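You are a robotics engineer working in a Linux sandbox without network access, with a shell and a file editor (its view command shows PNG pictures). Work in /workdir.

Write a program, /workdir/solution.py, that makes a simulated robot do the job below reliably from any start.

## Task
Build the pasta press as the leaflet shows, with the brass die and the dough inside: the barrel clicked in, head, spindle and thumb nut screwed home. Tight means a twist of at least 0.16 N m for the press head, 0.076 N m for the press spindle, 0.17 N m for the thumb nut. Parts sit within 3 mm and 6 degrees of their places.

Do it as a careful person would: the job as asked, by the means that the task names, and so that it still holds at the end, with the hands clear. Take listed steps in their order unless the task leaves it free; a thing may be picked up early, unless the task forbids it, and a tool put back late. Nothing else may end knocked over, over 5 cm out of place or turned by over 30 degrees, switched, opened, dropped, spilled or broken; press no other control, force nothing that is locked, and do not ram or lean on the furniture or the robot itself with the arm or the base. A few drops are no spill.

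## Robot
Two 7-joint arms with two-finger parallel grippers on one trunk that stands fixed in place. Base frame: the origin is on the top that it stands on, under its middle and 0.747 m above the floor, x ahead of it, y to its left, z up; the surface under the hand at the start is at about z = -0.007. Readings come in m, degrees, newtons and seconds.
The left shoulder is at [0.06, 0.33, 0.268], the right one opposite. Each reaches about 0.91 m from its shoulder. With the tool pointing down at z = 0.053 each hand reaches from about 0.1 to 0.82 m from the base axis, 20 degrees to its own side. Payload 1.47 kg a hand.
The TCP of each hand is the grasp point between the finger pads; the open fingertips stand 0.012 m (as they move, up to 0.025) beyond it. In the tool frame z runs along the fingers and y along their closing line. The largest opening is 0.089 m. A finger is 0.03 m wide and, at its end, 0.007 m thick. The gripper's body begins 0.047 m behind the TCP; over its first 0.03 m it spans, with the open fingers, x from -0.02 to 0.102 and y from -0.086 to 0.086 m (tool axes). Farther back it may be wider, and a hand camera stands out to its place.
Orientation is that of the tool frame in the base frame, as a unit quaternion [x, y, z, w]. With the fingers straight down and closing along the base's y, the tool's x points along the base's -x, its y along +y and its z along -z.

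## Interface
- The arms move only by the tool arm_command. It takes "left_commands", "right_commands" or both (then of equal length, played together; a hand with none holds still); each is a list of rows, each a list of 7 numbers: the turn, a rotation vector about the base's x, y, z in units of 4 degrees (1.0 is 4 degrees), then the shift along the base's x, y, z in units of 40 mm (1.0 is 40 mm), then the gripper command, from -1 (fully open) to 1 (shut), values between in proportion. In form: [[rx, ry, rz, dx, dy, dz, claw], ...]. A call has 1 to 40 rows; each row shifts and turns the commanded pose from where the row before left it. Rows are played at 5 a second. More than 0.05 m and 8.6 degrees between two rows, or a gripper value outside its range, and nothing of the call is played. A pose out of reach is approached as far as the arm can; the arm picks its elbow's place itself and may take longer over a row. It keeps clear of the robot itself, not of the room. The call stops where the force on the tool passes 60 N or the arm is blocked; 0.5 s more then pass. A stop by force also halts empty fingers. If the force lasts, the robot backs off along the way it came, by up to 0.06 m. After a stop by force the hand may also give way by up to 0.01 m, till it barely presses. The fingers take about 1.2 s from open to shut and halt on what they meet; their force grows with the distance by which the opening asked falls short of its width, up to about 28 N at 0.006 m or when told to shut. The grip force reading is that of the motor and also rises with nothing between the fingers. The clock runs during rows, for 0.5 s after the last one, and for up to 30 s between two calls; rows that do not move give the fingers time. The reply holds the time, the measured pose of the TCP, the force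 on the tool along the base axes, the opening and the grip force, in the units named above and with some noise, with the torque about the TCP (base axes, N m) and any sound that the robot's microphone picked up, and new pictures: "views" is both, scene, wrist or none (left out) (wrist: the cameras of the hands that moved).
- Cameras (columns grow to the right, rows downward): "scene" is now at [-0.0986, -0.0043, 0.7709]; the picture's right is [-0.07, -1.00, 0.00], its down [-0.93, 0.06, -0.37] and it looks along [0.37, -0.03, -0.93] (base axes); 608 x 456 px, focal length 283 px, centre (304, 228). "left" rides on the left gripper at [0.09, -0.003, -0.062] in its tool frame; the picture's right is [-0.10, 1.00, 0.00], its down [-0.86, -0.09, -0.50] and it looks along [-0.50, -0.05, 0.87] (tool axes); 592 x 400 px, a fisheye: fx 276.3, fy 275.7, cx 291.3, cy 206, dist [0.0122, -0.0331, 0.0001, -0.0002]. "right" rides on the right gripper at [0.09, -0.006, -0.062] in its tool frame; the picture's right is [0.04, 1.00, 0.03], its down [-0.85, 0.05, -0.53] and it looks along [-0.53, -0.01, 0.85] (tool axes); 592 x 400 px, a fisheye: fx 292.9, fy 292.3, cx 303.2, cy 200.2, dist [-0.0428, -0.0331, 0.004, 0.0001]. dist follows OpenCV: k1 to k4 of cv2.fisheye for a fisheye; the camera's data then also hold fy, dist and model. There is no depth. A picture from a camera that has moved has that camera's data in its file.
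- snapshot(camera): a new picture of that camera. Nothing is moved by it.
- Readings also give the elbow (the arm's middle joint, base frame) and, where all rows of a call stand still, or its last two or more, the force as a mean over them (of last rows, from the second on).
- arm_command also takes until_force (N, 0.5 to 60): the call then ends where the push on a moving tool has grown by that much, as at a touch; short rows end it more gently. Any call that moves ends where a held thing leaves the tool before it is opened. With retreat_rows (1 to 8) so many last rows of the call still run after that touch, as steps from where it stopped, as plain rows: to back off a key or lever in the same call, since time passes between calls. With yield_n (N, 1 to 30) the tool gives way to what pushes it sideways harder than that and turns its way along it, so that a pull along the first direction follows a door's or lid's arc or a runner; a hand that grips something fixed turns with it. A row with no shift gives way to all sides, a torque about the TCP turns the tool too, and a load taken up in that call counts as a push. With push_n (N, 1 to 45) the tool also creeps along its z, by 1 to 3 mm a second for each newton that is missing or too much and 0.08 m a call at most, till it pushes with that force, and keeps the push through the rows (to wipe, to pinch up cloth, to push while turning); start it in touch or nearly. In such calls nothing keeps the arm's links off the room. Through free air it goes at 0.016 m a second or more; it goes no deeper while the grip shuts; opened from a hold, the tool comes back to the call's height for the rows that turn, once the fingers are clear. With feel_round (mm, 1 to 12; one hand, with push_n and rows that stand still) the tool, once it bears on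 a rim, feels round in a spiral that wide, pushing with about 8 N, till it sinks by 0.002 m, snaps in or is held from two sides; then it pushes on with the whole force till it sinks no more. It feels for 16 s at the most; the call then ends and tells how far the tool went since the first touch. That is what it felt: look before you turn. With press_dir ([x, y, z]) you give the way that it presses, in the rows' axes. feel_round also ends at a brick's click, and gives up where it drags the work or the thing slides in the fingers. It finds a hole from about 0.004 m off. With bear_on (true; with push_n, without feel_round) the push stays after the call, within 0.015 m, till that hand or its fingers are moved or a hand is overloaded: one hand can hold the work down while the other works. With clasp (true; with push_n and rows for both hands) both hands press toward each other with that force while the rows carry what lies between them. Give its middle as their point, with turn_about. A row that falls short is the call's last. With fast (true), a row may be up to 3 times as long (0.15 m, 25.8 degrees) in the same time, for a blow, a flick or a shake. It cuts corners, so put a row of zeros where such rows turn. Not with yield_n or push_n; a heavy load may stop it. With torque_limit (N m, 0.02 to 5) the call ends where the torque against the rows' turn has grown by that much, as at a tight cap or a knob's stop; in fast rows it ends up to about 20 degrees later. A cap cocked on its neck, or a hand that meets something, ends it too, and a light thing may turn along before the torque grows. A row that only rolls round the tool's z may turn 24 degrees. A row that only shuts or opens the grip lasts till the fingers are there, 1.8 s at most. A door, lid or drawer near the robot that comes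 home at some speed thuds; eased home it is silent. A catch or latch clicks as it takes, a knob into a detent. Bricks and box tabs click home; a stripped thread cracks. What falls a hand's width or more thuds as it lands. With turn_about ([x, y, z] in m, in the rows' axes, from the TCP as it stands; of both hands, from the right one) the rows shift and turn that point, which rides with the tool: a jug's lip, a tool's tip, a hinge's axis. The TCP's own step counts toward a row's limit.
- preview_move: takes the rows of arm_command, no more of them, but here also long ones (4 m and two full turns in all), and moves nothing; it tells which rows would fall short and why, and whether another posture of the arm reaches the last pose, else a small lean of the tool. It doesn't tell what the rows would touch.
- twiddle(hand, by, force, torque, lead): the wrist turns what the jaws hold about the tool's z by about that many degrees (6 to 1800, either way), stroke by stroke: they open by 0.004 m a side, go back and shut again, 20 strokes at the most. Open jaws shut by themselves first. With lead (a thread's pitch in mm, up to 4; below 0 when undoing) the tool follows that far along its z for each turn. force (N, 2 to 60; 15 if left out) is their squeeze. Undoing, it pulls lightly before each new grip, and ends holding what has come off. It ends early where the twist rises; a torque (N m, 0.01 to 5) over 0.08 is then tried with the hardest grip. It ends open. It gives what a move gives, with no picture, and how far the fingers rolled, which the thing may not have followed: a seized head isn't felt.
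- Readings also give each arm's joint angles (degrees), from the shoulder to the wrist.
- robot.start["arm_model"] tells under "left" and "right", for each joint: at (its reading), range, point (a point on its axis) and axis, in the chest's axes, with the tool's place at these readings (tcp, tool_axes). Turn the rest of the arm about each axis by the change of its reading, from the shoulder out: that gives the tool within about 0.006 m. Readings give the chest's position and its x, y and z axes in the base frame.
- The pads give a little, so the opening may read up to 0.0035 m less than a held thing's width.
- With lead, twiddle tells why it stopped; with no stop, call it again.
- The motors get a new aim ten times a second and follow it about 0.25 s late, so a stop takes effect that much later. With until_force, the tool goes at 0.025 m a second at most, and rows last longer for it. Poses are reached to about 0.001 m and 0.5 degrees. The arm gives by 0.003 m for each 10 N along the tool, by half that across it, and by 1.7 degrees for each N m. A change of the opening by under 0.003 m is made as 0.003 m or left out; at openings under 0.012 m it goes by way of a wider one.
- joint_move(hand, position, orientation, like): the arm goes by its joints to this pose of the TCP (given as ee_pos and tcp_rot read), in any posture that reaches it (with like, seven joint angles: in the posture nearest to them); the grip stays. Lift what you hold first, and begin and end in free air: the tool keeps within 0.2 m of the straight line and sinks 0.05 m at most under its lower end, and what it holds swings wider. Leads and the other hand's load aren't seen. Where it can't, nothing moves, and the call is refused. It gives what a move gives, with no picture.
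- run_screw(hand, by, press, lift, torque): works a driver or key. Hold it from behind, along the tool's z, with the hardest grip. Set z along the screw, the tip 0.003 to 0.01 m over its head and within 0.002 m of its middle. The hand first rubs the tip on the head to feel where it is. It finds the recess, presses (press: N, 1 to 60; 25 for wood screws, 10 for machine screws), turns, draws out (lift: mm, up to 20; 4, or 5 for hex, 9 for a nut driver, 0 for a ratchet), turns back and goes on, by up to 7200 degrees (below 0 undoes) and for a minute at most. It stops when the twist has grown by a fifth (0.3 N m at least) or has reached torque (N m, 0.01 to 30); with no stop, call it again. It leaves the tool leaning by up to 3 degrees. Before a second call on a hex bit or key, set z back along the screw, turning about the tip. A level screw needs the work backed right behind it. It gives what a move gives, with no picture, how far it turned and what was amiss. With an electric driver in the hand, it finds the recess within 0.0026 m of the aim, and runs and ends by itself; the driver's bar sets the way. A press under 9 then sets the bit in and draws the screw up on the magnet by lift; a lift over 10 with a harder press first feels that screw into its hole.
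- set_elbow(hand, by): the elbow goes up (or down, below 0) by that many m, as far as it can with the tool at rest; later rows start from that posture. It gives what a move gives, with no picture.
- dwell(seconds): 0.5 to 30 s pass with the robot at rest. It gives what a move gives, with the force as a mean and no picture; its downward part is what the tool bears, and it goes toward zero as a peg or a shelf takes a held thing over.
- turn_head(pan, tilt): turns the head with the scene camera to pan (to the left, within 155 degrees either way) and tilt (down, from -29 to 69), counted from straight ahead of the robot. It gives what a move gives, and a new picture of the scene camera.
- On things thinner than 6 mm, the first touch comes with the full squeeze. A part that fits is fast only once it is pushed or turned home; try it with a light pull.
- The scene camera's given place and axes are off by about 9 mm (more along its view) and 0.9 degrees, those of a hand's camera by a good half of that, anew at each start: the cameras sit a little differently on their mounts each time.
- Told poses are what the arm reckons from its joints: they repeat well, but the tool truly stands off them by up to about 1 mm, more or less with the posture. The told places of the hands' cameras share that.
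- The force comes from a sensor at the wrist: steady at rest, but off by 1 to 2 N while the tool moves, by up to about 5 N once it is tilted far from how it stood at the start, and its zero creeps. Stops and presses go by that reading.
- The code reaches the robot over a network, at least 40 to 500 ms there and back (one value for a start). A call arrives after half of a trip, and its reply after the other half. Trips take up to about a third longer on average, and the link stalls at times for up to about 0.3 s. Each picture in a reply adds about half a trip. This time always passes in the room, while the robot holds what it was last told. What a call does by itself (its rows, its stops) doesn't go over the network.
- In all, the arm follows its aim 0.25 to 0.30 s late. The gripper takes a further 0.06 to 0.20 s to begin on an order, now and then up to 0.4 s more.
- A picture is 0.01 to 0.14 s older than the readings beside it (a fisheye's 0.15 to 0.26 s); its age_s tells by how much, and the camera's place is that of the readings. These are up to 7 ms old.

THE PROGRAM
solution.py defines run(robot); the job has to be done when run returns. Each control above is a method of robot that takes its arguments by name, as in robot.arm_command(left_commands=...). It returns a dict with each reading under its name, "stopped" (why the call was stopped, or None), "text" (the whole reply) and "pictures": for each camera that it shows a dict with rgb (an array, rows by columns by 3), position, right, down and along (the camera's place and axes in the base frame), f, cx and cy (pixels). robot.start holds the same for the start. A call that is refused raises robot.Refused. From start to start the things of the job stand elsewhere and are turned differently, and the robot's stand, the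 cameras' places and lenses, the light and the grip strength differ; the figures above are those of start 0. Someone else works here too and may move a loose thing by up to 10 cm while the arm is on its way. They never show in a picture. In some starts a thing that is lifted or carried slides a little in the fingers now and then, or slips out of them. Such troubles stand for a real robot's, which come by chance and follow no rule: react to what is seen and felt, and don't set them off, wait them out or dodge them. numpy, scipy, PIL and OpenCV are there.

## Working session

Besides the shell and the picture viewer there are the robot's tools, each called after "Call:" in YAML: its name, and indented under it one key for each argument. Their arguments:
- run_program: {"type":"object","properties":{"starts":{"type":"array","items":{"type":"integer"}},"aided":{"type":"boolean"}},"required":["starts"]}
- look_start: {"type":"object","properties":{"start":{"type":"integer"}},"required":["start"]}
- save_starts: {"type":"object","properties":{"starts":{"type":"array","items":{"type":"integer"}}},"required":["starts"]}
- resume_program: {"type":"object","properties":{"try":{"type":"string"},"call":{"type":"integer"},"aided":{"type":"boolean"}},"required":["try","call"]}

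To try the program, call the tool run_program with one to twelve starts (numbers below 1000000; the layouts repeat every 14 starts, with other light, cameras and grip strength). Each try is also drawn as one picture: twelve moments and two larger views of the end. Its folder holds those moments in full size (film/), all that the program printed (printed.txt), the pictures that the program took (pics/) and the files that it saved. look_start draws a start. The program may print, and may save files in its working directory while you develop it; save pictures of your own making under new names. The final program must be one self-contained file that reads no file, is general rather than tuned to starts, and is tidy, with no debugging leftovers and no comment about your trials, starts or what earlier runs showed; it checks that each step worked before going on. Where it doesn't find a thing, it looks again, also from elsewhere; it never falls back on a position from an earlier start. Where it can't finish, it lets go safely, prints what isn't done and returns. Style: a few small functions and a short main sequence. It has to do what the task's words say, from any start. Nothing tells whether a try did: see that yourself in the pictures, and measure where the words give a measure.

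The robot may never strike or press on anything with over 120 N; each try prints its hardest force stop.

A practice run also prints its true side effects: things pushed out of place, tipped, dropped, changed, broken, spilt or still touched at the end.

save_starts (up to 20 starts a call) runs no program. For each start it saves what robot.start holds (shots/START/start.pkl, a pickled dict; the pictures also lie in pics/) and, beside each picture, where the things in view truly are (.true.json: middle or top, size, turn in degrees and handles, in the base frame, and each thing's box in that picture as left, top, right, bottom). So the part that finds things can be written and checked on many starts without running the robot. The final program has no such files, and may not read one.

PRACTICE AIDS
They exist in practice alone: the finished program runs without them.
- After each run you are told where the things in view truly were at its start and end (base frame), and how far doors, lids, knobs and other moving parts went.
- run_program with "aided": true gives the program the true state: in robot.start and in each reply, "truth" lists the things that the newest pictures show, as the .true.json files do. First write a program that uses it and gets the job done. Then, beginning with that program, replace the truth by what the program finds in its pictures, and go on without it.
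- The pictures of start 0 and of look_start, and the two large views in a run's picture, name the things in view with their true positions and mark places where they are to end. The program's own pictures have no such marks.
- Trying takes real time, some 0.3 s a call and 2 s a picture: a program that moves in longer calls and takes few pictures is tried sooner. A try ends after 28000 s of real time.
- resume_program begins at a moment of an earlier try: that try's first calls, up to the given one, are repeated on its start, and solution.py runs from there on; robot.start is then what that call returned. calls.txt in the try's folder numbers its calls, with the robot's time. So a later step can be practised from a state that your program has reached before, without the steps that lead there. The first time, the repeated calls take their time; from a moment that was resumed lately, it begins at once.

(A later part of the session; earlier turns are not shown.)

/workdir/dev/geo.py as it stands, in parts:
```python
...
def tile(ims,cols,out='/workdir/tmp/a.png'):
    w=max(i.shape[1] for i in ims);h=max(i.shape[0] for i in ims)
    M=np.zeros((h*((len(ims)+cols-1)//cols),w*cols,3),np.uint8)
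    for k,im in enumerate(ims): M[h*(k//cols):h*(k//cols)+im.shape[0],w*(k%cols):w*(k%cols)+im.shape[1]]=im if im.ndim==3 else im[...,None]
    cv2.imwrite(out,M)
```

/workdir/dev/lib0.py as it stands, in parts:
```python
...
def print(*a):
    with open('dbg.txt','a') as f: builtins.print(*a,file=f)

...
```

View /workdir/tmp/a.png

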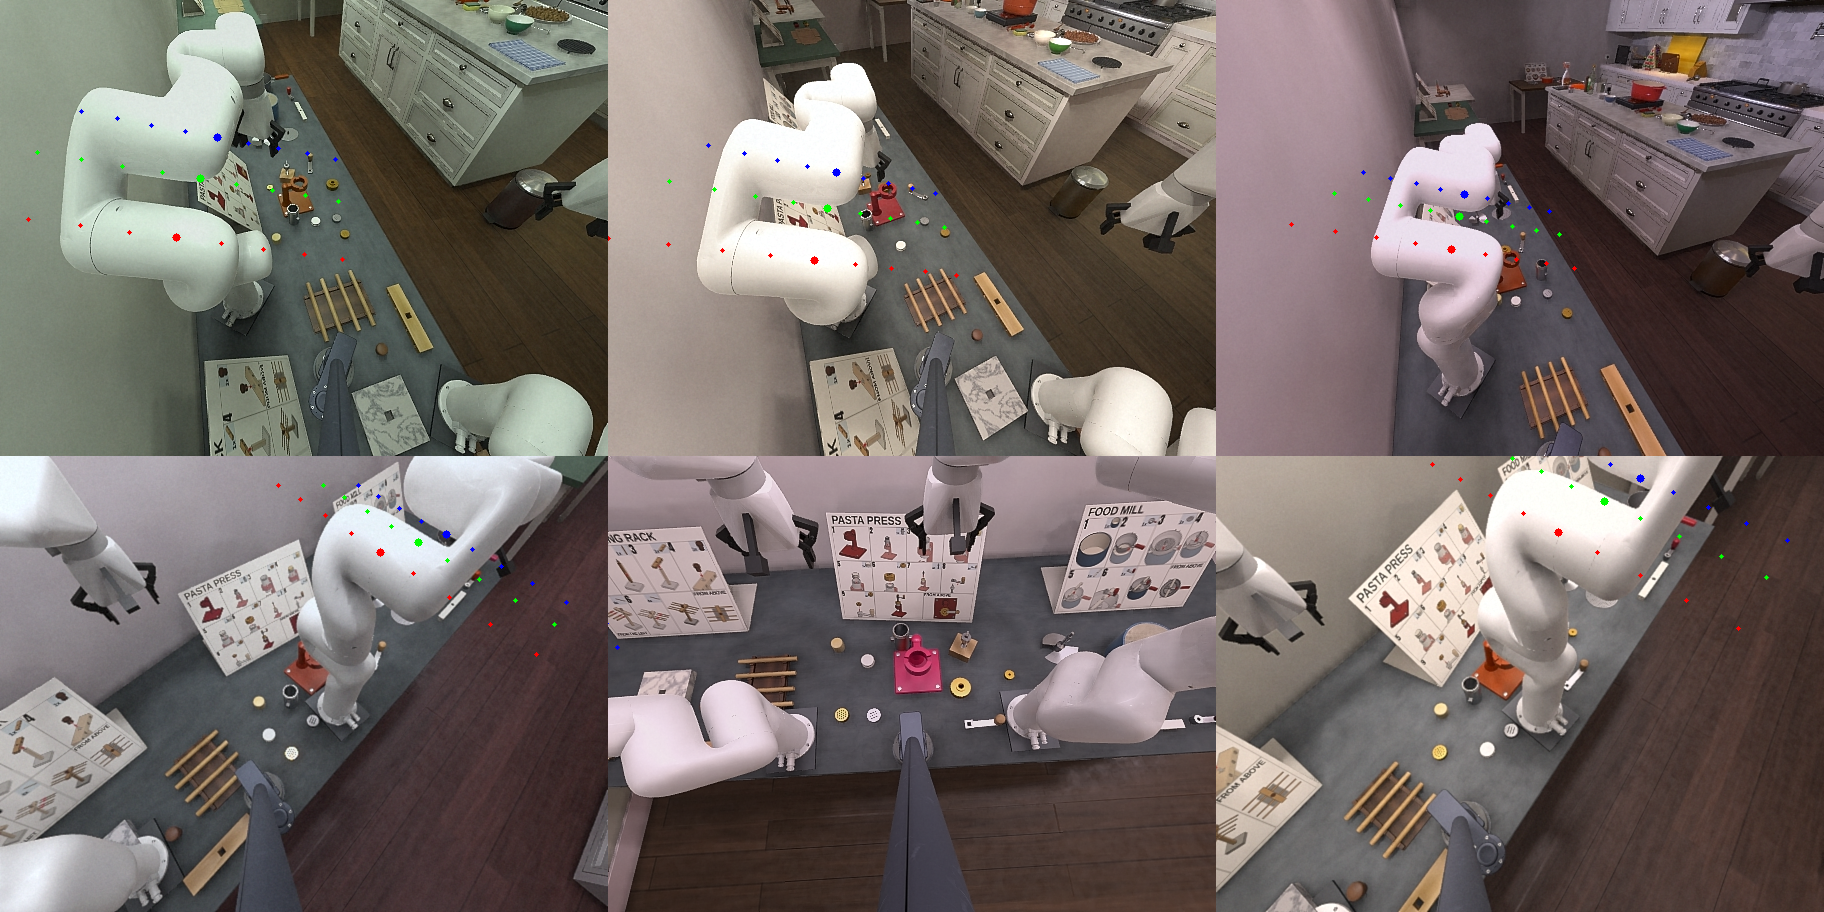

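```bash
cd /workdir
mkdir -p src && cat > src/10_geometry.py <<'E'
"""Builds the pasta press: barrel, brass die, dough, piston, head, spindle, crank, thumb nut.

Lengths are in millimetres and angles in degrees; a pose is a 4 x 4 matrix in the base frame.
"""
from dataclasses import dataclass
from itertools import product

import cv2
import numpy as np
from numpy.linalg import inv, norm
from scipy.optimize import least_squares


class Trouble(Exception):
    """A step did not go as intended."""


# ---------------------------------------------------------------- geometry

def frame(shift=(0, 0, 0), turn=(0, 0, 0)):
    """The pose with this origin and this rotation vector."""
    pose = np.eye(4)
    pose[:3, :3] = cv2.Rodrigues(np.radians(np.array(turn, float)))[0]
    pose[:3, 3] = shift
    return pose


def stance(place=(0, 0, 0), heading=0, lean=0):
    """The pose whose x points to a heading and whose z leans that way."""
    return frame(place, (0, 0, heading)) @ frame(turn=(0, lean, 0))


def raised(pose, by):
    return frame((0, 0, by)) @ pose


def carry(pose, points):
    return np.asarray(points) @ pose[:3, :3].T + pose[:3, 3]


def turn_of(pose):
    return np.degrees(cv2.Rodrigues(pose[:3, :3])[0].ravel())


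def bearing(vector):
    return np.degrees(np.arctan2(vector[1], vector[0]))


def wrapped(angle, period=360):
    return (angle + period / 2) % period - period / 2


def line(start, end):
    """Points along an edge, and the edge's direction at each."""
    along = np.subtract(end, start, dtype=float)
    count = int(np.clip(norm(along) / 3, 3, 12))
    points = start + np.outer((np.arange(count) + 1) / (count + 1), along)
    return np.c_[points, np.tile(along / norm(along), (count, 1))]


@dataclass
class Tube:
    """An upright cylinder, hollow if it has a bore."""
    radius: float
    foot: float
    top: float
    bore: float = 0
    x: float = 0
    y: float = 0

    def distance(self, p):
        r = np.hypot(p[..., 0] - self.x, p[..., 1] - self.y)
        side = np.maximum(r - self.radius, self.bore - r) if self.bore else r - self.radius
        return corner(side, np.maximum(p[..., 2] - self.top, self.foot - p[..., 2]))

    def edges(self, eye):
        for r, z in product(filter(None, (self.radius, self.bore)), (self.foot, self.top)):
            a = np.linspace(0, 2 * np.pi, 12 + int(r), endpoint=False)
            c, s = np.cos(a), np.sin(a)
            yield np.stack([self.x + r * c, self.y + r * s, z + 0 * a, -s, c, 0 * a], 1)
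        toward = complex(eye[0] - self.x, eye[1] - self.y)
        for side in (-1, 1) * bool(abs(toward) > self.radius):
            a = np.angle(toward) + side * np.arccos(self.radius / abs(toward))
            x, y = self.x + self.radius * np.cos(a), self.y + self.radius * np.sin(a)
            yield line((x, y, self.foot), (x, y, self.top))


@dataclass
class Box:
    """A block that lies along x, evenly about y = 0."""
    back: float
    front: float
    half: float
    foot: float
    top: float

    def distance(self, p):
        side = corner(np.maximum(p[..., 0] - self.front, self.back - p[..., 0]),
                      abs(p[..., 1]) - self.half)
        return corner(side, np.maximum(p[..., 2] - self.top, self.foot - p[..., 2]))

    def edges(self, eye):
        ends = list(product((self.back, self.front), (-self.half, self.half), (self.foot, self.top)))
        for i, bit in product(range(8), (1, 2, 4)):
            if not i & bit:
                yield line(ends[i], ends[i | bit])


def corner(a, b):
    """Joins the signed distances to two faces that meet at a right angle."""
    return np.hypot(np.maximum(a, 0), np.maximum(b, 0)) + np.minimum(np.maximum(a, b), 0)


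def distance(shape, points):
    return np.min([solid.distance(points) for solid in shape], axis=0)


def outline(shape, eye, cover=()):
    """The edge points of a shape that can be seen from the eye, with their directions."""
    edges = np.vstack([edge for solid in shape for edge in solid.edges(eye)])
    rays = eye - edges[:, :3]
    rays /= norm(rays, axis=1, keepdims=True)
    steps = edges[:, None, :3] + rays[:, None] * np.geomspace(1, 130, 28)[:, None]
    seen = edges[distance([*shape, *cover], steps).min(1) > -0.05]
    return seen[:, :3], seen[:, 3:]


E
cat > src/30_vision.py <<'E'
# ---------------------------------------------------------------- seeing

class View:
    """A picture, its lens, and the edges in it."""

    def __init__(self, picture, mount=np.eye(4)):
        self.lens = picture
        told = np.eye(4)
        told[:3, :3] = np.transpose([picture[axis] for axis in ('right', 'down', 'along')])
        self.pose = frame(1000 * np.array(picture['position']), turn_of(told)) @ mount
        self.rgb = cv2.GaussianBlur(np.float32(picture['rgb']), None, 0.9)
        dy, dx = np.gradient(self.rgb, axis=(0, 1))
        energy = (dx * dx + dy * dy).sum(2)
        self.grain = np.sqrt(np.percentile(energy[self.rgb.max(2) > 25], 40)) + 0.3
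        doubled = np.dstack([(dx * dx - dy * dy).sum(2), 2 * (dx * dy).sum(2)])
        self.grains = doubled / np.float32(energy + (2.5 * self.grain) ** 2)[..., None]

    def project(self, points):
        """Pixels (column + row * 1j) of points in the camera's own frame."""
        lens, side = self.lens, points[..., 0] + 1j * points[..., 1]
        angle = np.arctan2(abs(side), points[..., 2]).clip(0, 1.4)
        if 'dist' in lens:
            radius = angle * np.polyval([*lens['dist'][::-1], 1], angle ** 2)
        else:
            radius = np.tan(angle)
        side = side * radius / (abs(side) + 1e-9)
        return (lens['f'] * side.real + lens['cx'] - 0.5
                + 1j * (lens.get('fy', lens['f']) * side.imag + lens['cy'] - 0.5))

    def trace(self, local, shape, cover=()):
        """Visible edge points of a shape at a pose in the camera's frame, their pixels and normals."""
        points, along = outline(shape, inv(local)[:3, 3], cover)
        pixels = self.project(carry(local, points))
        normals = 1j * (self.project(carry(local, points + along)) - pixels)
        return points, pixels, normals / (abs(normals) + 1e-9)


def sample(image, pixels):
    pixels = np.atleast_2d(pixels)
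    return cv2.remap(image, np.float32(pixels.real), np.float32(pixels.imag), cv2.INTER_LINEAR)


def sized(scale):
    return np.diag([scale, scale, scale, 1])


def nearest_edges(view, pixels, normals, reach):
    """Where the picture has an edge near each pixel, and how far to trust it."""
    steps = np.arange(-reach - 1, reach + 1.1, 0.5)
    colours = sample(view.rgb, pixels[:, None] + normals[:, None] * steps)
    slope = norm(colours[:, 2:] - colours[:, :-2], axis=2)
    before, here, after, steps = slope[:, :-2], slope[:, 1:-1], slope[:, 2:], steps[2:-2]
    merit = ((here >= before) & (here > after)) * here ** 2 / (here ** 2 + (5 * view.grain) ** 2)
    best = np.arange(len(pixels)), (merit * np.exp(-(steps / reach) ** 2)).argmax(1)
    bend = np.minimum(before[best] - 2 * here[best] + after[best], -1e-6)
    offset = steps[best[1]] + (0.25 * (before[best] - after[best]) / bend).clip(-0.5, 0.5)
    return pixels + normals * offset, merit[best]


def fit(shape, pose, views, slack, reach=4, cover=()):
    """Draws a shape's outline onto the edges in the views.

    slack tells how far each number may change: the shift and the turn in the shape's own axes,
    then perhaps its size and the shift and the turn of the camera on its mount.
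    Gives the pose, the camera's correction and the share of the outline that lies on edges.
    """
    slack = np.r_[slack, np.zeros(13 - len(slack))]
    free = np.flatnonzero(slack)

    def unpack(numbers):
        x = np.zeros(13)
        x[free] = numbers * slack[free]
        return pose @ frame(x[:3], x[3:6]) @ sized(1 + x[6]), frame(x[7:10], x[10:])

    def misses(numbers):
        placed, mount = unpack(numbers)
        return np.concatenate([
            ((view.project(carry(inv(view.pose @ mount) @ placed, points)) - found) / normals).real
            for view, points, normals, found, _ in matches])

    numbers = np.zeros(len(free))
    for span in np.geomspace(reach, 1, 8):
        placed, mount = unpack(numbers)
        matches = []
        for view in views:
            local = inv(view.pose @ mount) @ placed
            points, pixels, normals = view.trace(local, shape, cover)
            width = max(2, round(span * view.lens['f'] / norm(local[:3, 3])))
            matches.append((view, points, normals, *nearest_edges(view, pixels, normals, width)))
        trust = np.concatenate([match[-1] for match in matches])
        miss = misses(numbers)
        slopes = np.transpose([misses(numbers + 0.001 * e) - miss for e in np.eye(len(free))]) * 1000
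        step = 0 * numbers
        for _ in range(5):
            weights = trust / (1 + (4 * (miss + slopes @ step) / width) ** 2)
            step = -np.linalg.solve(slopes.T * weights @ slopes + np.eye(len(free)),
                                    slopes.T @ (weights * miss) + numbers)
        numbers = numbers + step
    return *unpack(numbers), np.mean(np.sqrt(trust) / (1 + (2 * misses(numbers) / width) ** 4))


E
cat > tmp/t1.py <<'E'
import pickle,time,sys
for f in ('10_geometry','30_vision'): exec(open(f'/workdir/src/{f}.py').read())
np.set_printoptions(precision=2,suppress=True,linewidth=200)
sys.path.insert(0,'/workdir/dev'); from geo import tile
L=pickle.load(open('/workdir/runs/004_start8/log.pkl','rb'))
for i,r in enumerate(L):
    for h in r.get('pictures',{}):
        if h!='scene': print(i,h,r['tag'],r[h+'_ee_pos'],end='; ')
BOLTS=[Tube(5.3,11,16,0,20+x,y) for x in(-52,52) for y in(-52,52)]
RING=[Tube(33.7,100,124.5,23)]
REST=[Box(-43,83,63,0,11),Tube(13,11,120,0,58)]
def draw(view,shape,pose,cover=(),k=3,pad=12):
    pts,px,n=view.trace(inv(view.pose)@pose,shape,cover)
    x0,y0=int(max(px.real.min()-pad,0)),int(max(px.imag.min()-pad,0))
    im=view.lens['rgb'][y0:int(px.imag.max()+pad),x0:int(px.real.max()+pad),::-1]
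    im=cv2.resize(im,None,fx=k,fy=k,interpolation=cv2.INTER_CUBIC)
    for p in px: cv2.circle(im,(int((p.real-x0+.5)*k),int((p.imag-y0+.5)*k)),1,(0,255,0),-1)
    return im[::-1,::-1].copy()
ims=[]
for h in('right','left'):
    views=[View(r['pictures'][h]) for r in L if h in r.get('pictures',{}) and norm(np.array(r[h+'_ee_pos'][:2])-(.2,-.04))<.11]
    t=time.time()
    pose,mount,q=fit(BOLTS+RING+REST,stance((191,-41,-5),-6)@sized(1.0),views,[10,10,10,0,0,5,.05,5,5,5,.5,.5,.5],12)
    for v in views: v.pose=v.pose@mount
    print(h,len(views),pose[:3,3],bearing(pose[:,0]),norm(pose[:,0]),mount[:3,3],turn_of(mount),q,time.time()-t)
    pose,m2,q=fit(BOLTS+RING,pose,views,[10,10,10,0,0,5,.05,5,5,5,.5,.5,.5],3,REST)
    for v in views: v.pose=v.pose@m2
    mount=mount@m2
    print(h,len(views),pose[:3,3],bearing(pose[:,0]),norm(pose[:,0]),mount[:3,3],turn_of(mount),q,[round(float(v.grain),1) for v in views])
    ims+=[draw(v,BOLTS+RING+REST,pose) for v in views[::len(views)//3][:3]]
tile(ims,3)
E
python3 tmp/t1.py
```

```text
1 right stand [0.2246, -0.0406, 0.2302]; 2 right stand [0.225, -0.0394, 0.2305]; 3 right stand [0.2258, -0.0402, 0.2297]; 4 right stand [0.2247, -0.0399, 0.3099]; 5 right stand [0.2245, -0.0402, 0.2301]; 6 right stand [0.225, -0.0396, 0.2302]; 7 right stand [0.3025, -0.0404, 0.2211]; 8 right stand [0.1749, -0.0409, 0.2393]; 9 right stand [0.2547, 0.0124, 0.2345]; 10 right stand [0.2255, 0.0519, 0.2069]; 11 right stand [0.2257, -0.0911, 0.2386]; 13 right spindle [0.3177, -0.1654, 0.1259]; 14 right spindle [0.3186, -0.1917, 0.1152]; 15 right spindle [0.3176, -0.1448, 0.1302]; 16 right spindle [0.318, -0.1656, 0.1054]; 17 right spindle [0.3181, -0.1665, 0.1248]; 20 right nut [0.2291, -0.2716, 0.1302]; 21 right nut [0.2292, -0.2704, 0.0698]; 24 right head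 [0.1414, -0.1788, 0.1399]; 25 right head [0.1408, -0.179, 0.0996]; 26 right crank [0.0597, -0.1174, 0.1402]; 27 right crank [0.06, -0.1168, 0.1204]; 31 left stand [0.2251, -0.0405, 0.2298]; 32 left stand [0.2253, -0.0395, 0.23]; 33 left stand [0.225, -0.0397, 0.23]; 34 left stand [0.2251, -0.0405, 0.3101]; 35 left stand [0.225, -0.0396, 0.2304]; 36 left stand [0.2252, -0.0403, 0.2297]; 37 left stand [0.3019, -0.0406, 0.2223]; 38 left stand [0.1739, -0.0396, 0.2385]; 39 left stand [0.2553, -0.0916, 0.2329]; 40 left stand [0.225, 0.0099, 0.2393]; 41 left barrel [0.206, 0.085, 0.1909]; 42 left barrel [0.2057, 0.1333, 0.1558]; 43 left barrel [0.206, 0.0838, 0.1195]; 44 left barrel [0.2062, 0.054, 0.1221]; 46 left steel [0.0967, 0.0997, 0.13]; 47 left steel [0.0972, 0.0997, 0.0806]; 49 left piston [0.1001, 0.2077, 0.1299]; 50 left piston [0.1005, 0.2064, 0.1124]; 52 left brass [0.0313, 0.1862, 0.1296]; 53 left brass [0.0316, 0.1848, 0.0888]; right 11 [190.4812 -41.7685  -6.9948] -6.40181941426254 1.0571123486014251 [-1.1278 -1.579  -0.8137] [ 0.0311 -0.132   0.0702] 0.5895375951885576 0.3866140842437744
right 11 [190.5268 -41.673   -6.9952] -6.636190498826281 1.0551532380535855 [-0.6161 -1.4592 -0.4187] [ 0.1139 -0.2955  0.1727] 0.6744844778359286 [1.8, 2.0, 2.0, 2.2, 2.2, 1.9, 2.5, 1.9, 2.5, 1.9, 1.8]
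left 11 [190.5166 -40.9545  -8.4551] -6.095831422443515 1.0679565215652225 [-3.7262 -1.6702 -9.2297] [ 0.1091  0.2565 -0.3038] 0.5519775724595488 0.4047579765319824
left 11 [190.4727 -40.941   -8.4575] -6.089835144071749 1.068931192992398 [-3.3799 -2.5345 -9.7628] [-0.1604  0.1608 -0.2995] 0.6282003917004794 [2.1, 2.0, 2.1, 2.1, 2.3, 2.1, 2.4, 2.0, 2.1, 1.9, 1.5]
```

View /workdir/tmp/a.png

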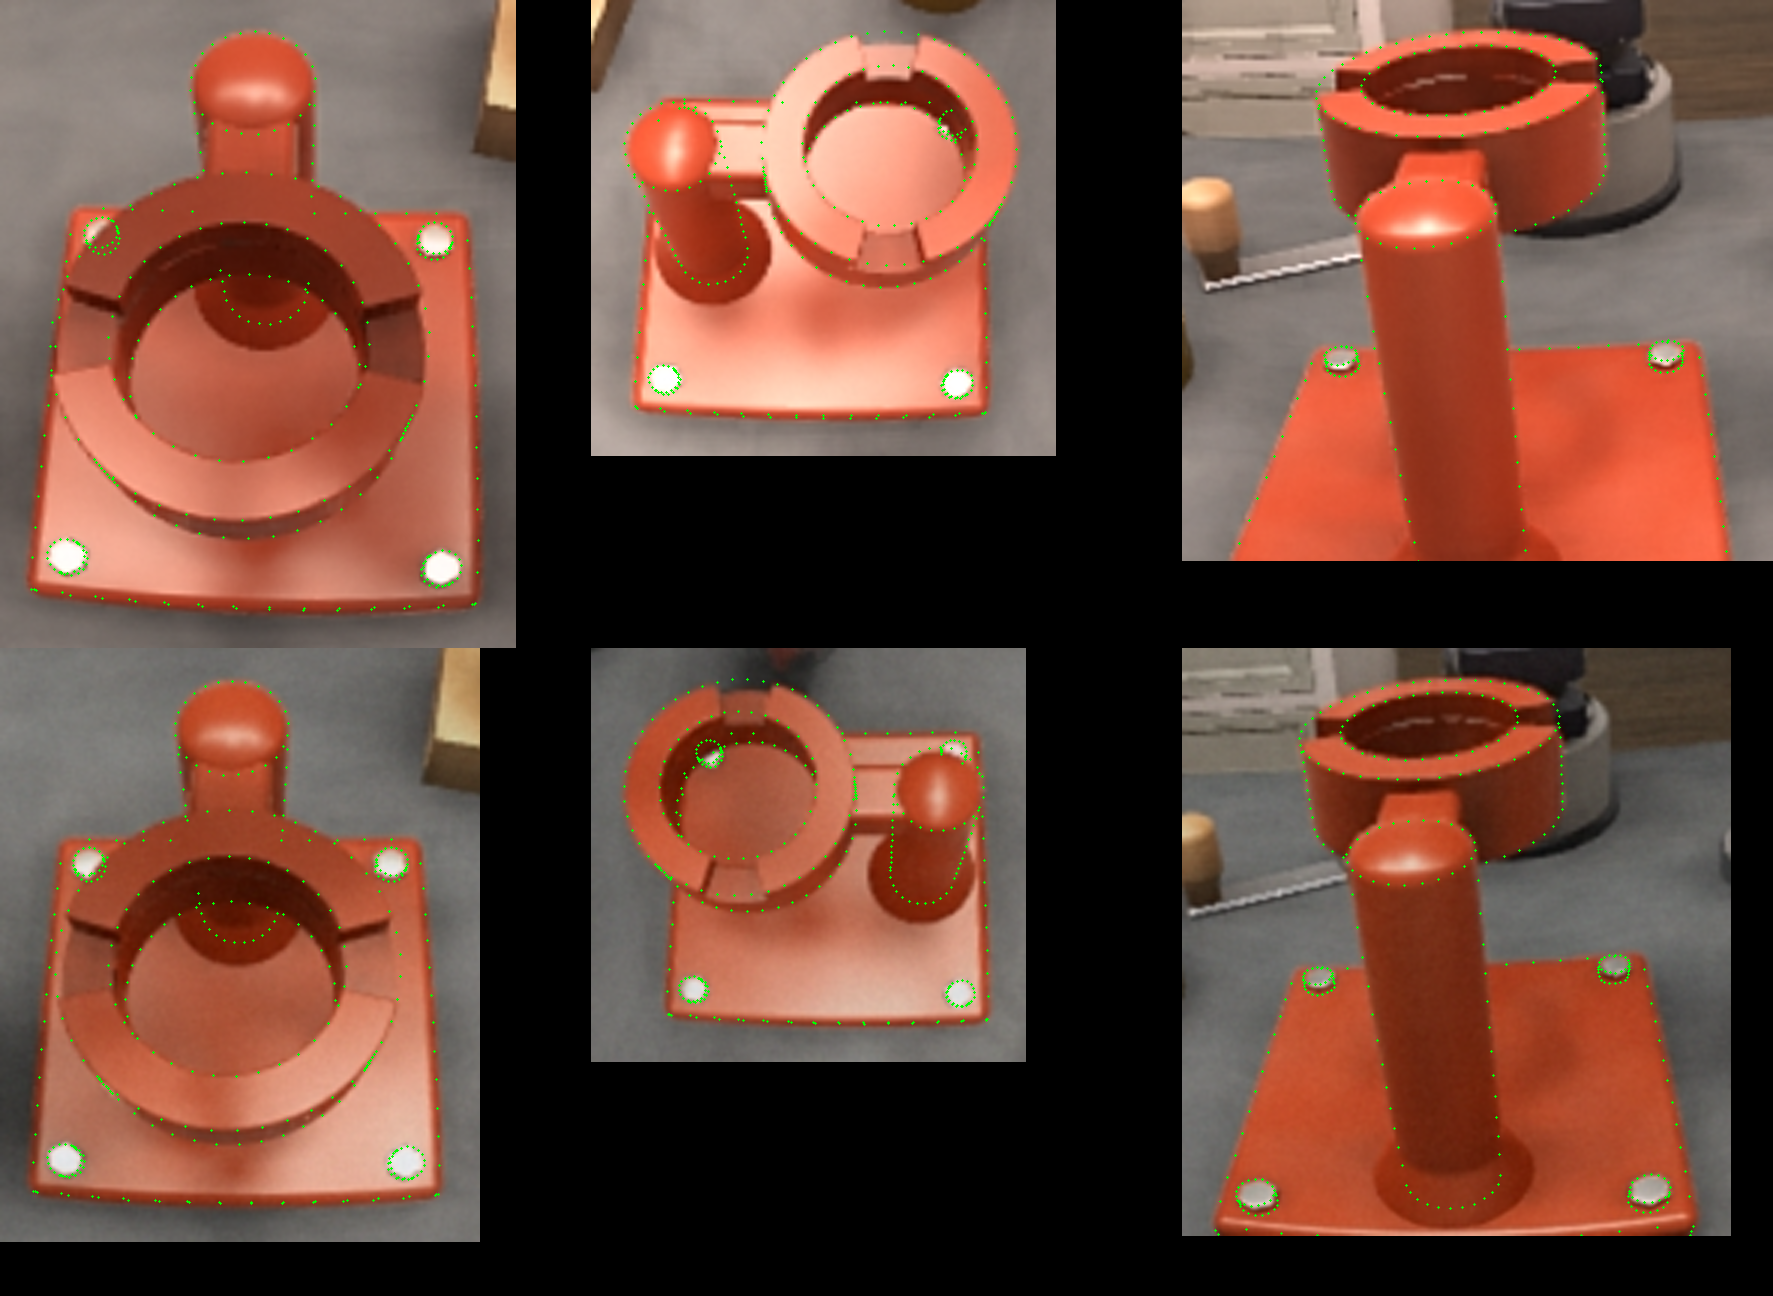

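```bash
cd /workdir && cat > dev/env.py <<'E'
import pickle,time,sys,glob,os,copy
for f in sorted(glob.glob('/workdir/src/[0-9]*.py')): exec(compile(open(f).read(),f,'exec'))
np.set_printoptions(precision=2,suppress=True,linewidth=200)
sys.path.insert(0,'/workdir/dev'); from geo import tile
def draw(view,shape,pose,cover=(),k=3,pad=12,size=None,text=''):
    pts,px,n=view.trace(inv(view.pose)@pose,shape,cover)
    x0,y0=int(max(px.real.min()-pad,0)),int(max(px.imag.min()-pad,0))
    im=view.lens['rgb'][y0:int(px.imag.max()+pad),x0:int(px.real.max()+pad),::-1]
    if im.size==0: return np.zeros((10,10,3),np.uint8)
    if size: k=size/max(im.shape[:2])
    im=cv2.resize(im,None,fx=k,fy=k,interpolation=cv2.INTER_CUBIC)
    for p in px: cv2.circle(im,(int((p.real-x0+.5)*k),int((p.imag-y0+.5)*k)),1,(0,255,0),-1)
    im=im[::-1,::-1].copy() if 'dist' in view.lens else im
    cv2.putText(im,text,(2,12),0,.45,(0,255,255),1)
    return im
def dims(make,p0,obs,cover=(),w=3,its=6):
    """make(p)->shape; obs: list of (view,pose). Gauss-Newton on the dimensions."""
    p=np.array(p0,float)
    for it in range(its):
        J=[];R=[];W=[]
        for v,pose in obs:
            local=inv(v.pose)@pose; eye=inv(local)[:3,3]
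            al=lambda q: np.vstack([e for s in make(q) for e in s.edges(eye)])[:,:3]
            A=al(p); pts,px,n=v.trace(local,make(p),cover)
            idx=norm(A[None]-pts[:,None],axis=2).argmin(1)
            f,t=nearest_edges(v,px,n,w)
            cols=[]
            for e in np.eye(len(p)):
                B=al(p+1e-4*e)
                cols.append(((v.project(carry(local,B[idx]))-px)/n).real*1e4 if len(B)==len(A) else 0*t)
            J.append(np.transpose(cols));R.append(((px-f)/n).real);W.append(t)
        J=np.vstack(J);R=np.concatenate(R);W=np.concatenate(W)/(1+(R/(1.5 if it<3 else .7))**2)
        H=J.T*W@J; p-=np.linalg.solve(H+.3*np.eye(len(p)),J.T@(W*R))
    return p
E
cat > tmp/t2.py <<'E'
exec(open('/workdir/dev/env.py').read())
L=pickle.load(open('/workdir/runs/004_start8/log.pkl','rb')); cal=pickle.load(open('/workdir/tmp/cal8.pkl','rb'))
def make(p): return [Tube(p[0],p[1],p[2],0,p[3]+x*p[4],y*p[4]) for x in(-1,1) for y in(-1,1)]+[Tube(p[5],p[6],p[7],p[8])]
REST=[Box(-43,83,63,0,10),Tube(13,11,120,0,58),Box(30,58,10,100,120)]
for h in('right','left'):
    fix,P=cal[h]; mount=frame(fix[:3]*1000,np.degrees(fix[3:])); print(h,fix[:3]*1000,np.degrees(fix[3:]))
    views=[View(r['pictures'][h],mount) for r in L if h in r.get('pictures',{}) and norm(np.array(r[h+'_ee_pos'][:2])-(.2,-.04))<.11]
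    pose=stance((190.8,-41.5,-5.5) if h=='right' else (191.3,-40.6,-5.5),-6.5)@sized(1.044)
    p=dims(make,[5.3,11,16,20,52,33.7,103,124.5,23.1],[(v,pose) for v in views],REST); print(p)
    for i in range(12):
        pose,m,q=fit(make(p),pose,views,[10,10,0,0,0,5,0,5,5,5,.5,.5,.5],2,REST)
        for v in views: v.pose=v.pose@m
        mount=mount@m
        p=dims(make,p,[(v,pose) for v in views],REST,2,2)
    print(p,pose[:3,3],mount[:3,3],turn_of(mount),q)
E
python3 tmp/t2.py
```

```text
right [-1.1542 -1.3583  1.456 ] [ 0.1813 -0.214   0.1952]
[  4.9098  14.6805  14.7368  20.2607  51.9207  33.7679  99.9742 124.7443  22.9491]
[  4.9202  14.6905  14.6828  20.0808  51.8526  33.6295  99.8832 124.722   22.8473] [190.9881 -41.7415  -5.5   ] [-0.3598 -1.2006  2.2917] [ 0.2498 -0.3478  0.1483] 0.7686574065745608
left [-2.6609 -3.374  -5.191 ] [-0.2025 -0.1035 -0.1343]
[  4.8383  15.1294  15.1483  20.186   51.8208  33.7619 100.2579 124.8145  22.8428]
[  4.8362  15.2341  15.2348  20.0502  51.803   33.7295 100.4143 124.9285  22.801 ] [191.3108 -40.6722  -5.5   ] [-2.472  -3.3371 -5.0257] [-0.1833 -0.1313 -0.0187] 0.7628156787387419
```

```bash
cd /workdir && cat > tmp/t2.py <<'E'
exec(open('/workdir/dev/env.py').read())
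np.set_printoptions(precision=2,suppress=True,linewidth=200)
L=pickle.load(open('/workdir/runs/004_start8/log.pkl','rb')); cal=pickle.load(open('/workdir/tmp/cal8.pkl','rb'))
M=[Tube(4.9,14.9,15.1,0,20+x*51.85,y*51.85) for x in(-1,1) for y in(-1,1)]+[Tube(33.7,100.1,124.8,22.85)]
REST=[Box(-43,83,63,0,10),Tube(13,11,120,0,58),Box(30,58,10,100,120)]
rng=np.random.default_rng(0)
for h,idx in(('right',(1,2,3,7,8,10)),('left',(31,32,33,37,38,39))):
    fix,P=cal[h]; mount=frame(fix[:3]*1000,np.degrees(fix[3:]))
    pose=stance((190.8,-41.5,-5.5) if h=='right' else (191.3,-40.6,-5.5),-6.5)@sized(1.044)
    views=[View(L[i]['pictures'][h],mount) for i in range(idx[0],idx[0]+10)]
    print(dims(lambda p:[Box(20-p[0],20+p[0],p[0],p[1],p[2]),Tube(p[3],p[4],p[5],0,p[6]),Tube(p[7],p[8],p[8]+.1,0,p[6])],[63,0,10,13,25,119,58,20,11],[(v,pose) for v in views],M))
    for k in range(5):
        views=[View(L[i]['pictures'][h]) for i in idx]
        pose=stance((191+rng.normal()*3,-41+rng.normal()*3,-5+rng.normal()*3),-6+rng.normal()*3)@sized(1.044+rng.normal()*.04); mount=np.eye(4)
        for shape,cov,reach in ((M+REST,(),14),(M,REST,6),(M,REST,4),(M,REST,2)):
            pose,m,q=fit(shape,pose,views,[10,10,10,0,0,5,.05,5,5,5,.5,.5,.5],reach,cov)
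            for v in views: v.pose=v.pose@m
            mount=mount@m; print('%.3f %.2f'%(norm(pose[:,0]),q),end=' | ')
        print(h,pose[:3,3],'%.2f'%bearing(pose[:,0]),mount[:3,3],turn_of(mount))
E
python3 tmp/t2.py
```

```text
[ 64.48   4.06   9.23  12.74  26.3  120.52  58.02  21.7   11.78]
1.064 0.60 | 1.070 0.73 | 1.072 0.73 | 1.072 0.73 | right [190.15 -41.8   -9.44] -6.56 [-0.28 -1.11 -3.18] [ 0.13 -0.36  0.1 ]
1.062 0.60 | 1.069 0.73 | 1.071 0.73 | 1.072 0.73 | right [190.16 -41.79  -9.45] -6.56 [-0.26 -1.08 -3.2 ] [ 0.13 -0.36  0.1 ]
0.989 0.27 | 0.979 0.31 | 0.975 0.31 | 0.971 0.32 | right [187.6  -40.44   2.12] -10.44 [ 2.23  1.71 -5.93] [-0.8  -1.06  1.54]
1.069 0.60 | 1.071 0.73 | 1.071 0.73 | 1.072 0.73 | right [190.16 -41.79  -9.4 ] -6.56 [-0.3  -1.11 -3.13] [ 0.13 -0.35  0.11]
1.069 0.60 | 1.071 0.73 | 1.072 0.73 | 1.072 0.73 | right [190.15 -41.79  -9.39] -6.57 [-0.29 -1.12 -3.14] [ 0.13 -0.36  0.1 ]
[ 64.16   4.19  10.48  12.86  25.99 120.27  57.91  21.65  12.39]
1.050 0.66 | 1.057 0.80 | 1.060 0.80 | 1.060 0.80 | left [190.89 -40.66  -7.11] -6.60 [-2.38 -2.66 -8.36] [-0.19 -0.17 -0.  ]
1.050 0.65 | 1.056 0.80 | 1.059 0.80 | 1.060 0.80 | left [190.9  -40.67  -7.11] -6.59 [-2.41 -2.7  -8.36] [-0.2  -0.16 -0.  ]
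1.052 0.66 | 1.058 0.80 | 1.060 0.80 | 1.060 0.80 | left [190.9  -40.66  -7.08] -6.59 [-2.43 -2.67 -8.29] [-0.19 -0.16 -0.  ]
1.050 0.65 | 1.057 0.80 | 1.058 0.80 | 1.059 0.80 | left [190.93 -40.66  -6.99] -6.59 [-2.39 -2.7  -8.17] [-0.2  -0.17 -0.  ]
1.051 0.65 | 1.056 0.80 | 1.060 0.80 | 1.061 0.80 | left [190.89 -40.66  -7.14] -6.59 [-2.39 -2.68 -8.39] [-0.2  -0.17 -0.01]
```

```bash
cd /workdir && ls && ls src dev tmp runs shots
```

```text
dev
pics
runs
shots
solution.py
src
start0
tmp
dev:
ba.py
e1.py
e10.py
e11.py
e12.py
e13.py
e2.py
e3.py
e4.py
e5.py
e6.py
e7.py
e8.py
e9.py
env.py
geo.py
lib0.py
lib1.py
m1.py
m2.py

runs:
002_start8
003_start8
004_start8
006_start8
007_start8
008_start2
009_start8
010_start8
011_start8
012_start8
013_start8
014_start8
015_start8
016_start8
017_start8
018_start8
019_start8
020_start8
021_start8

shots:
0
1
10
11
12
13
14
2
22
28
3
36
4
5
6
7
8
9

src:
10_geometry.py
30_vision.py

tmp:
a.png
b.png
c.png
cal8.pkl
dbg.sh
elb.py
logm.py
m0.png
m12.png
m4.png
m8.png
mont.py
t1.py
t2.py
top.py
top2.py
```

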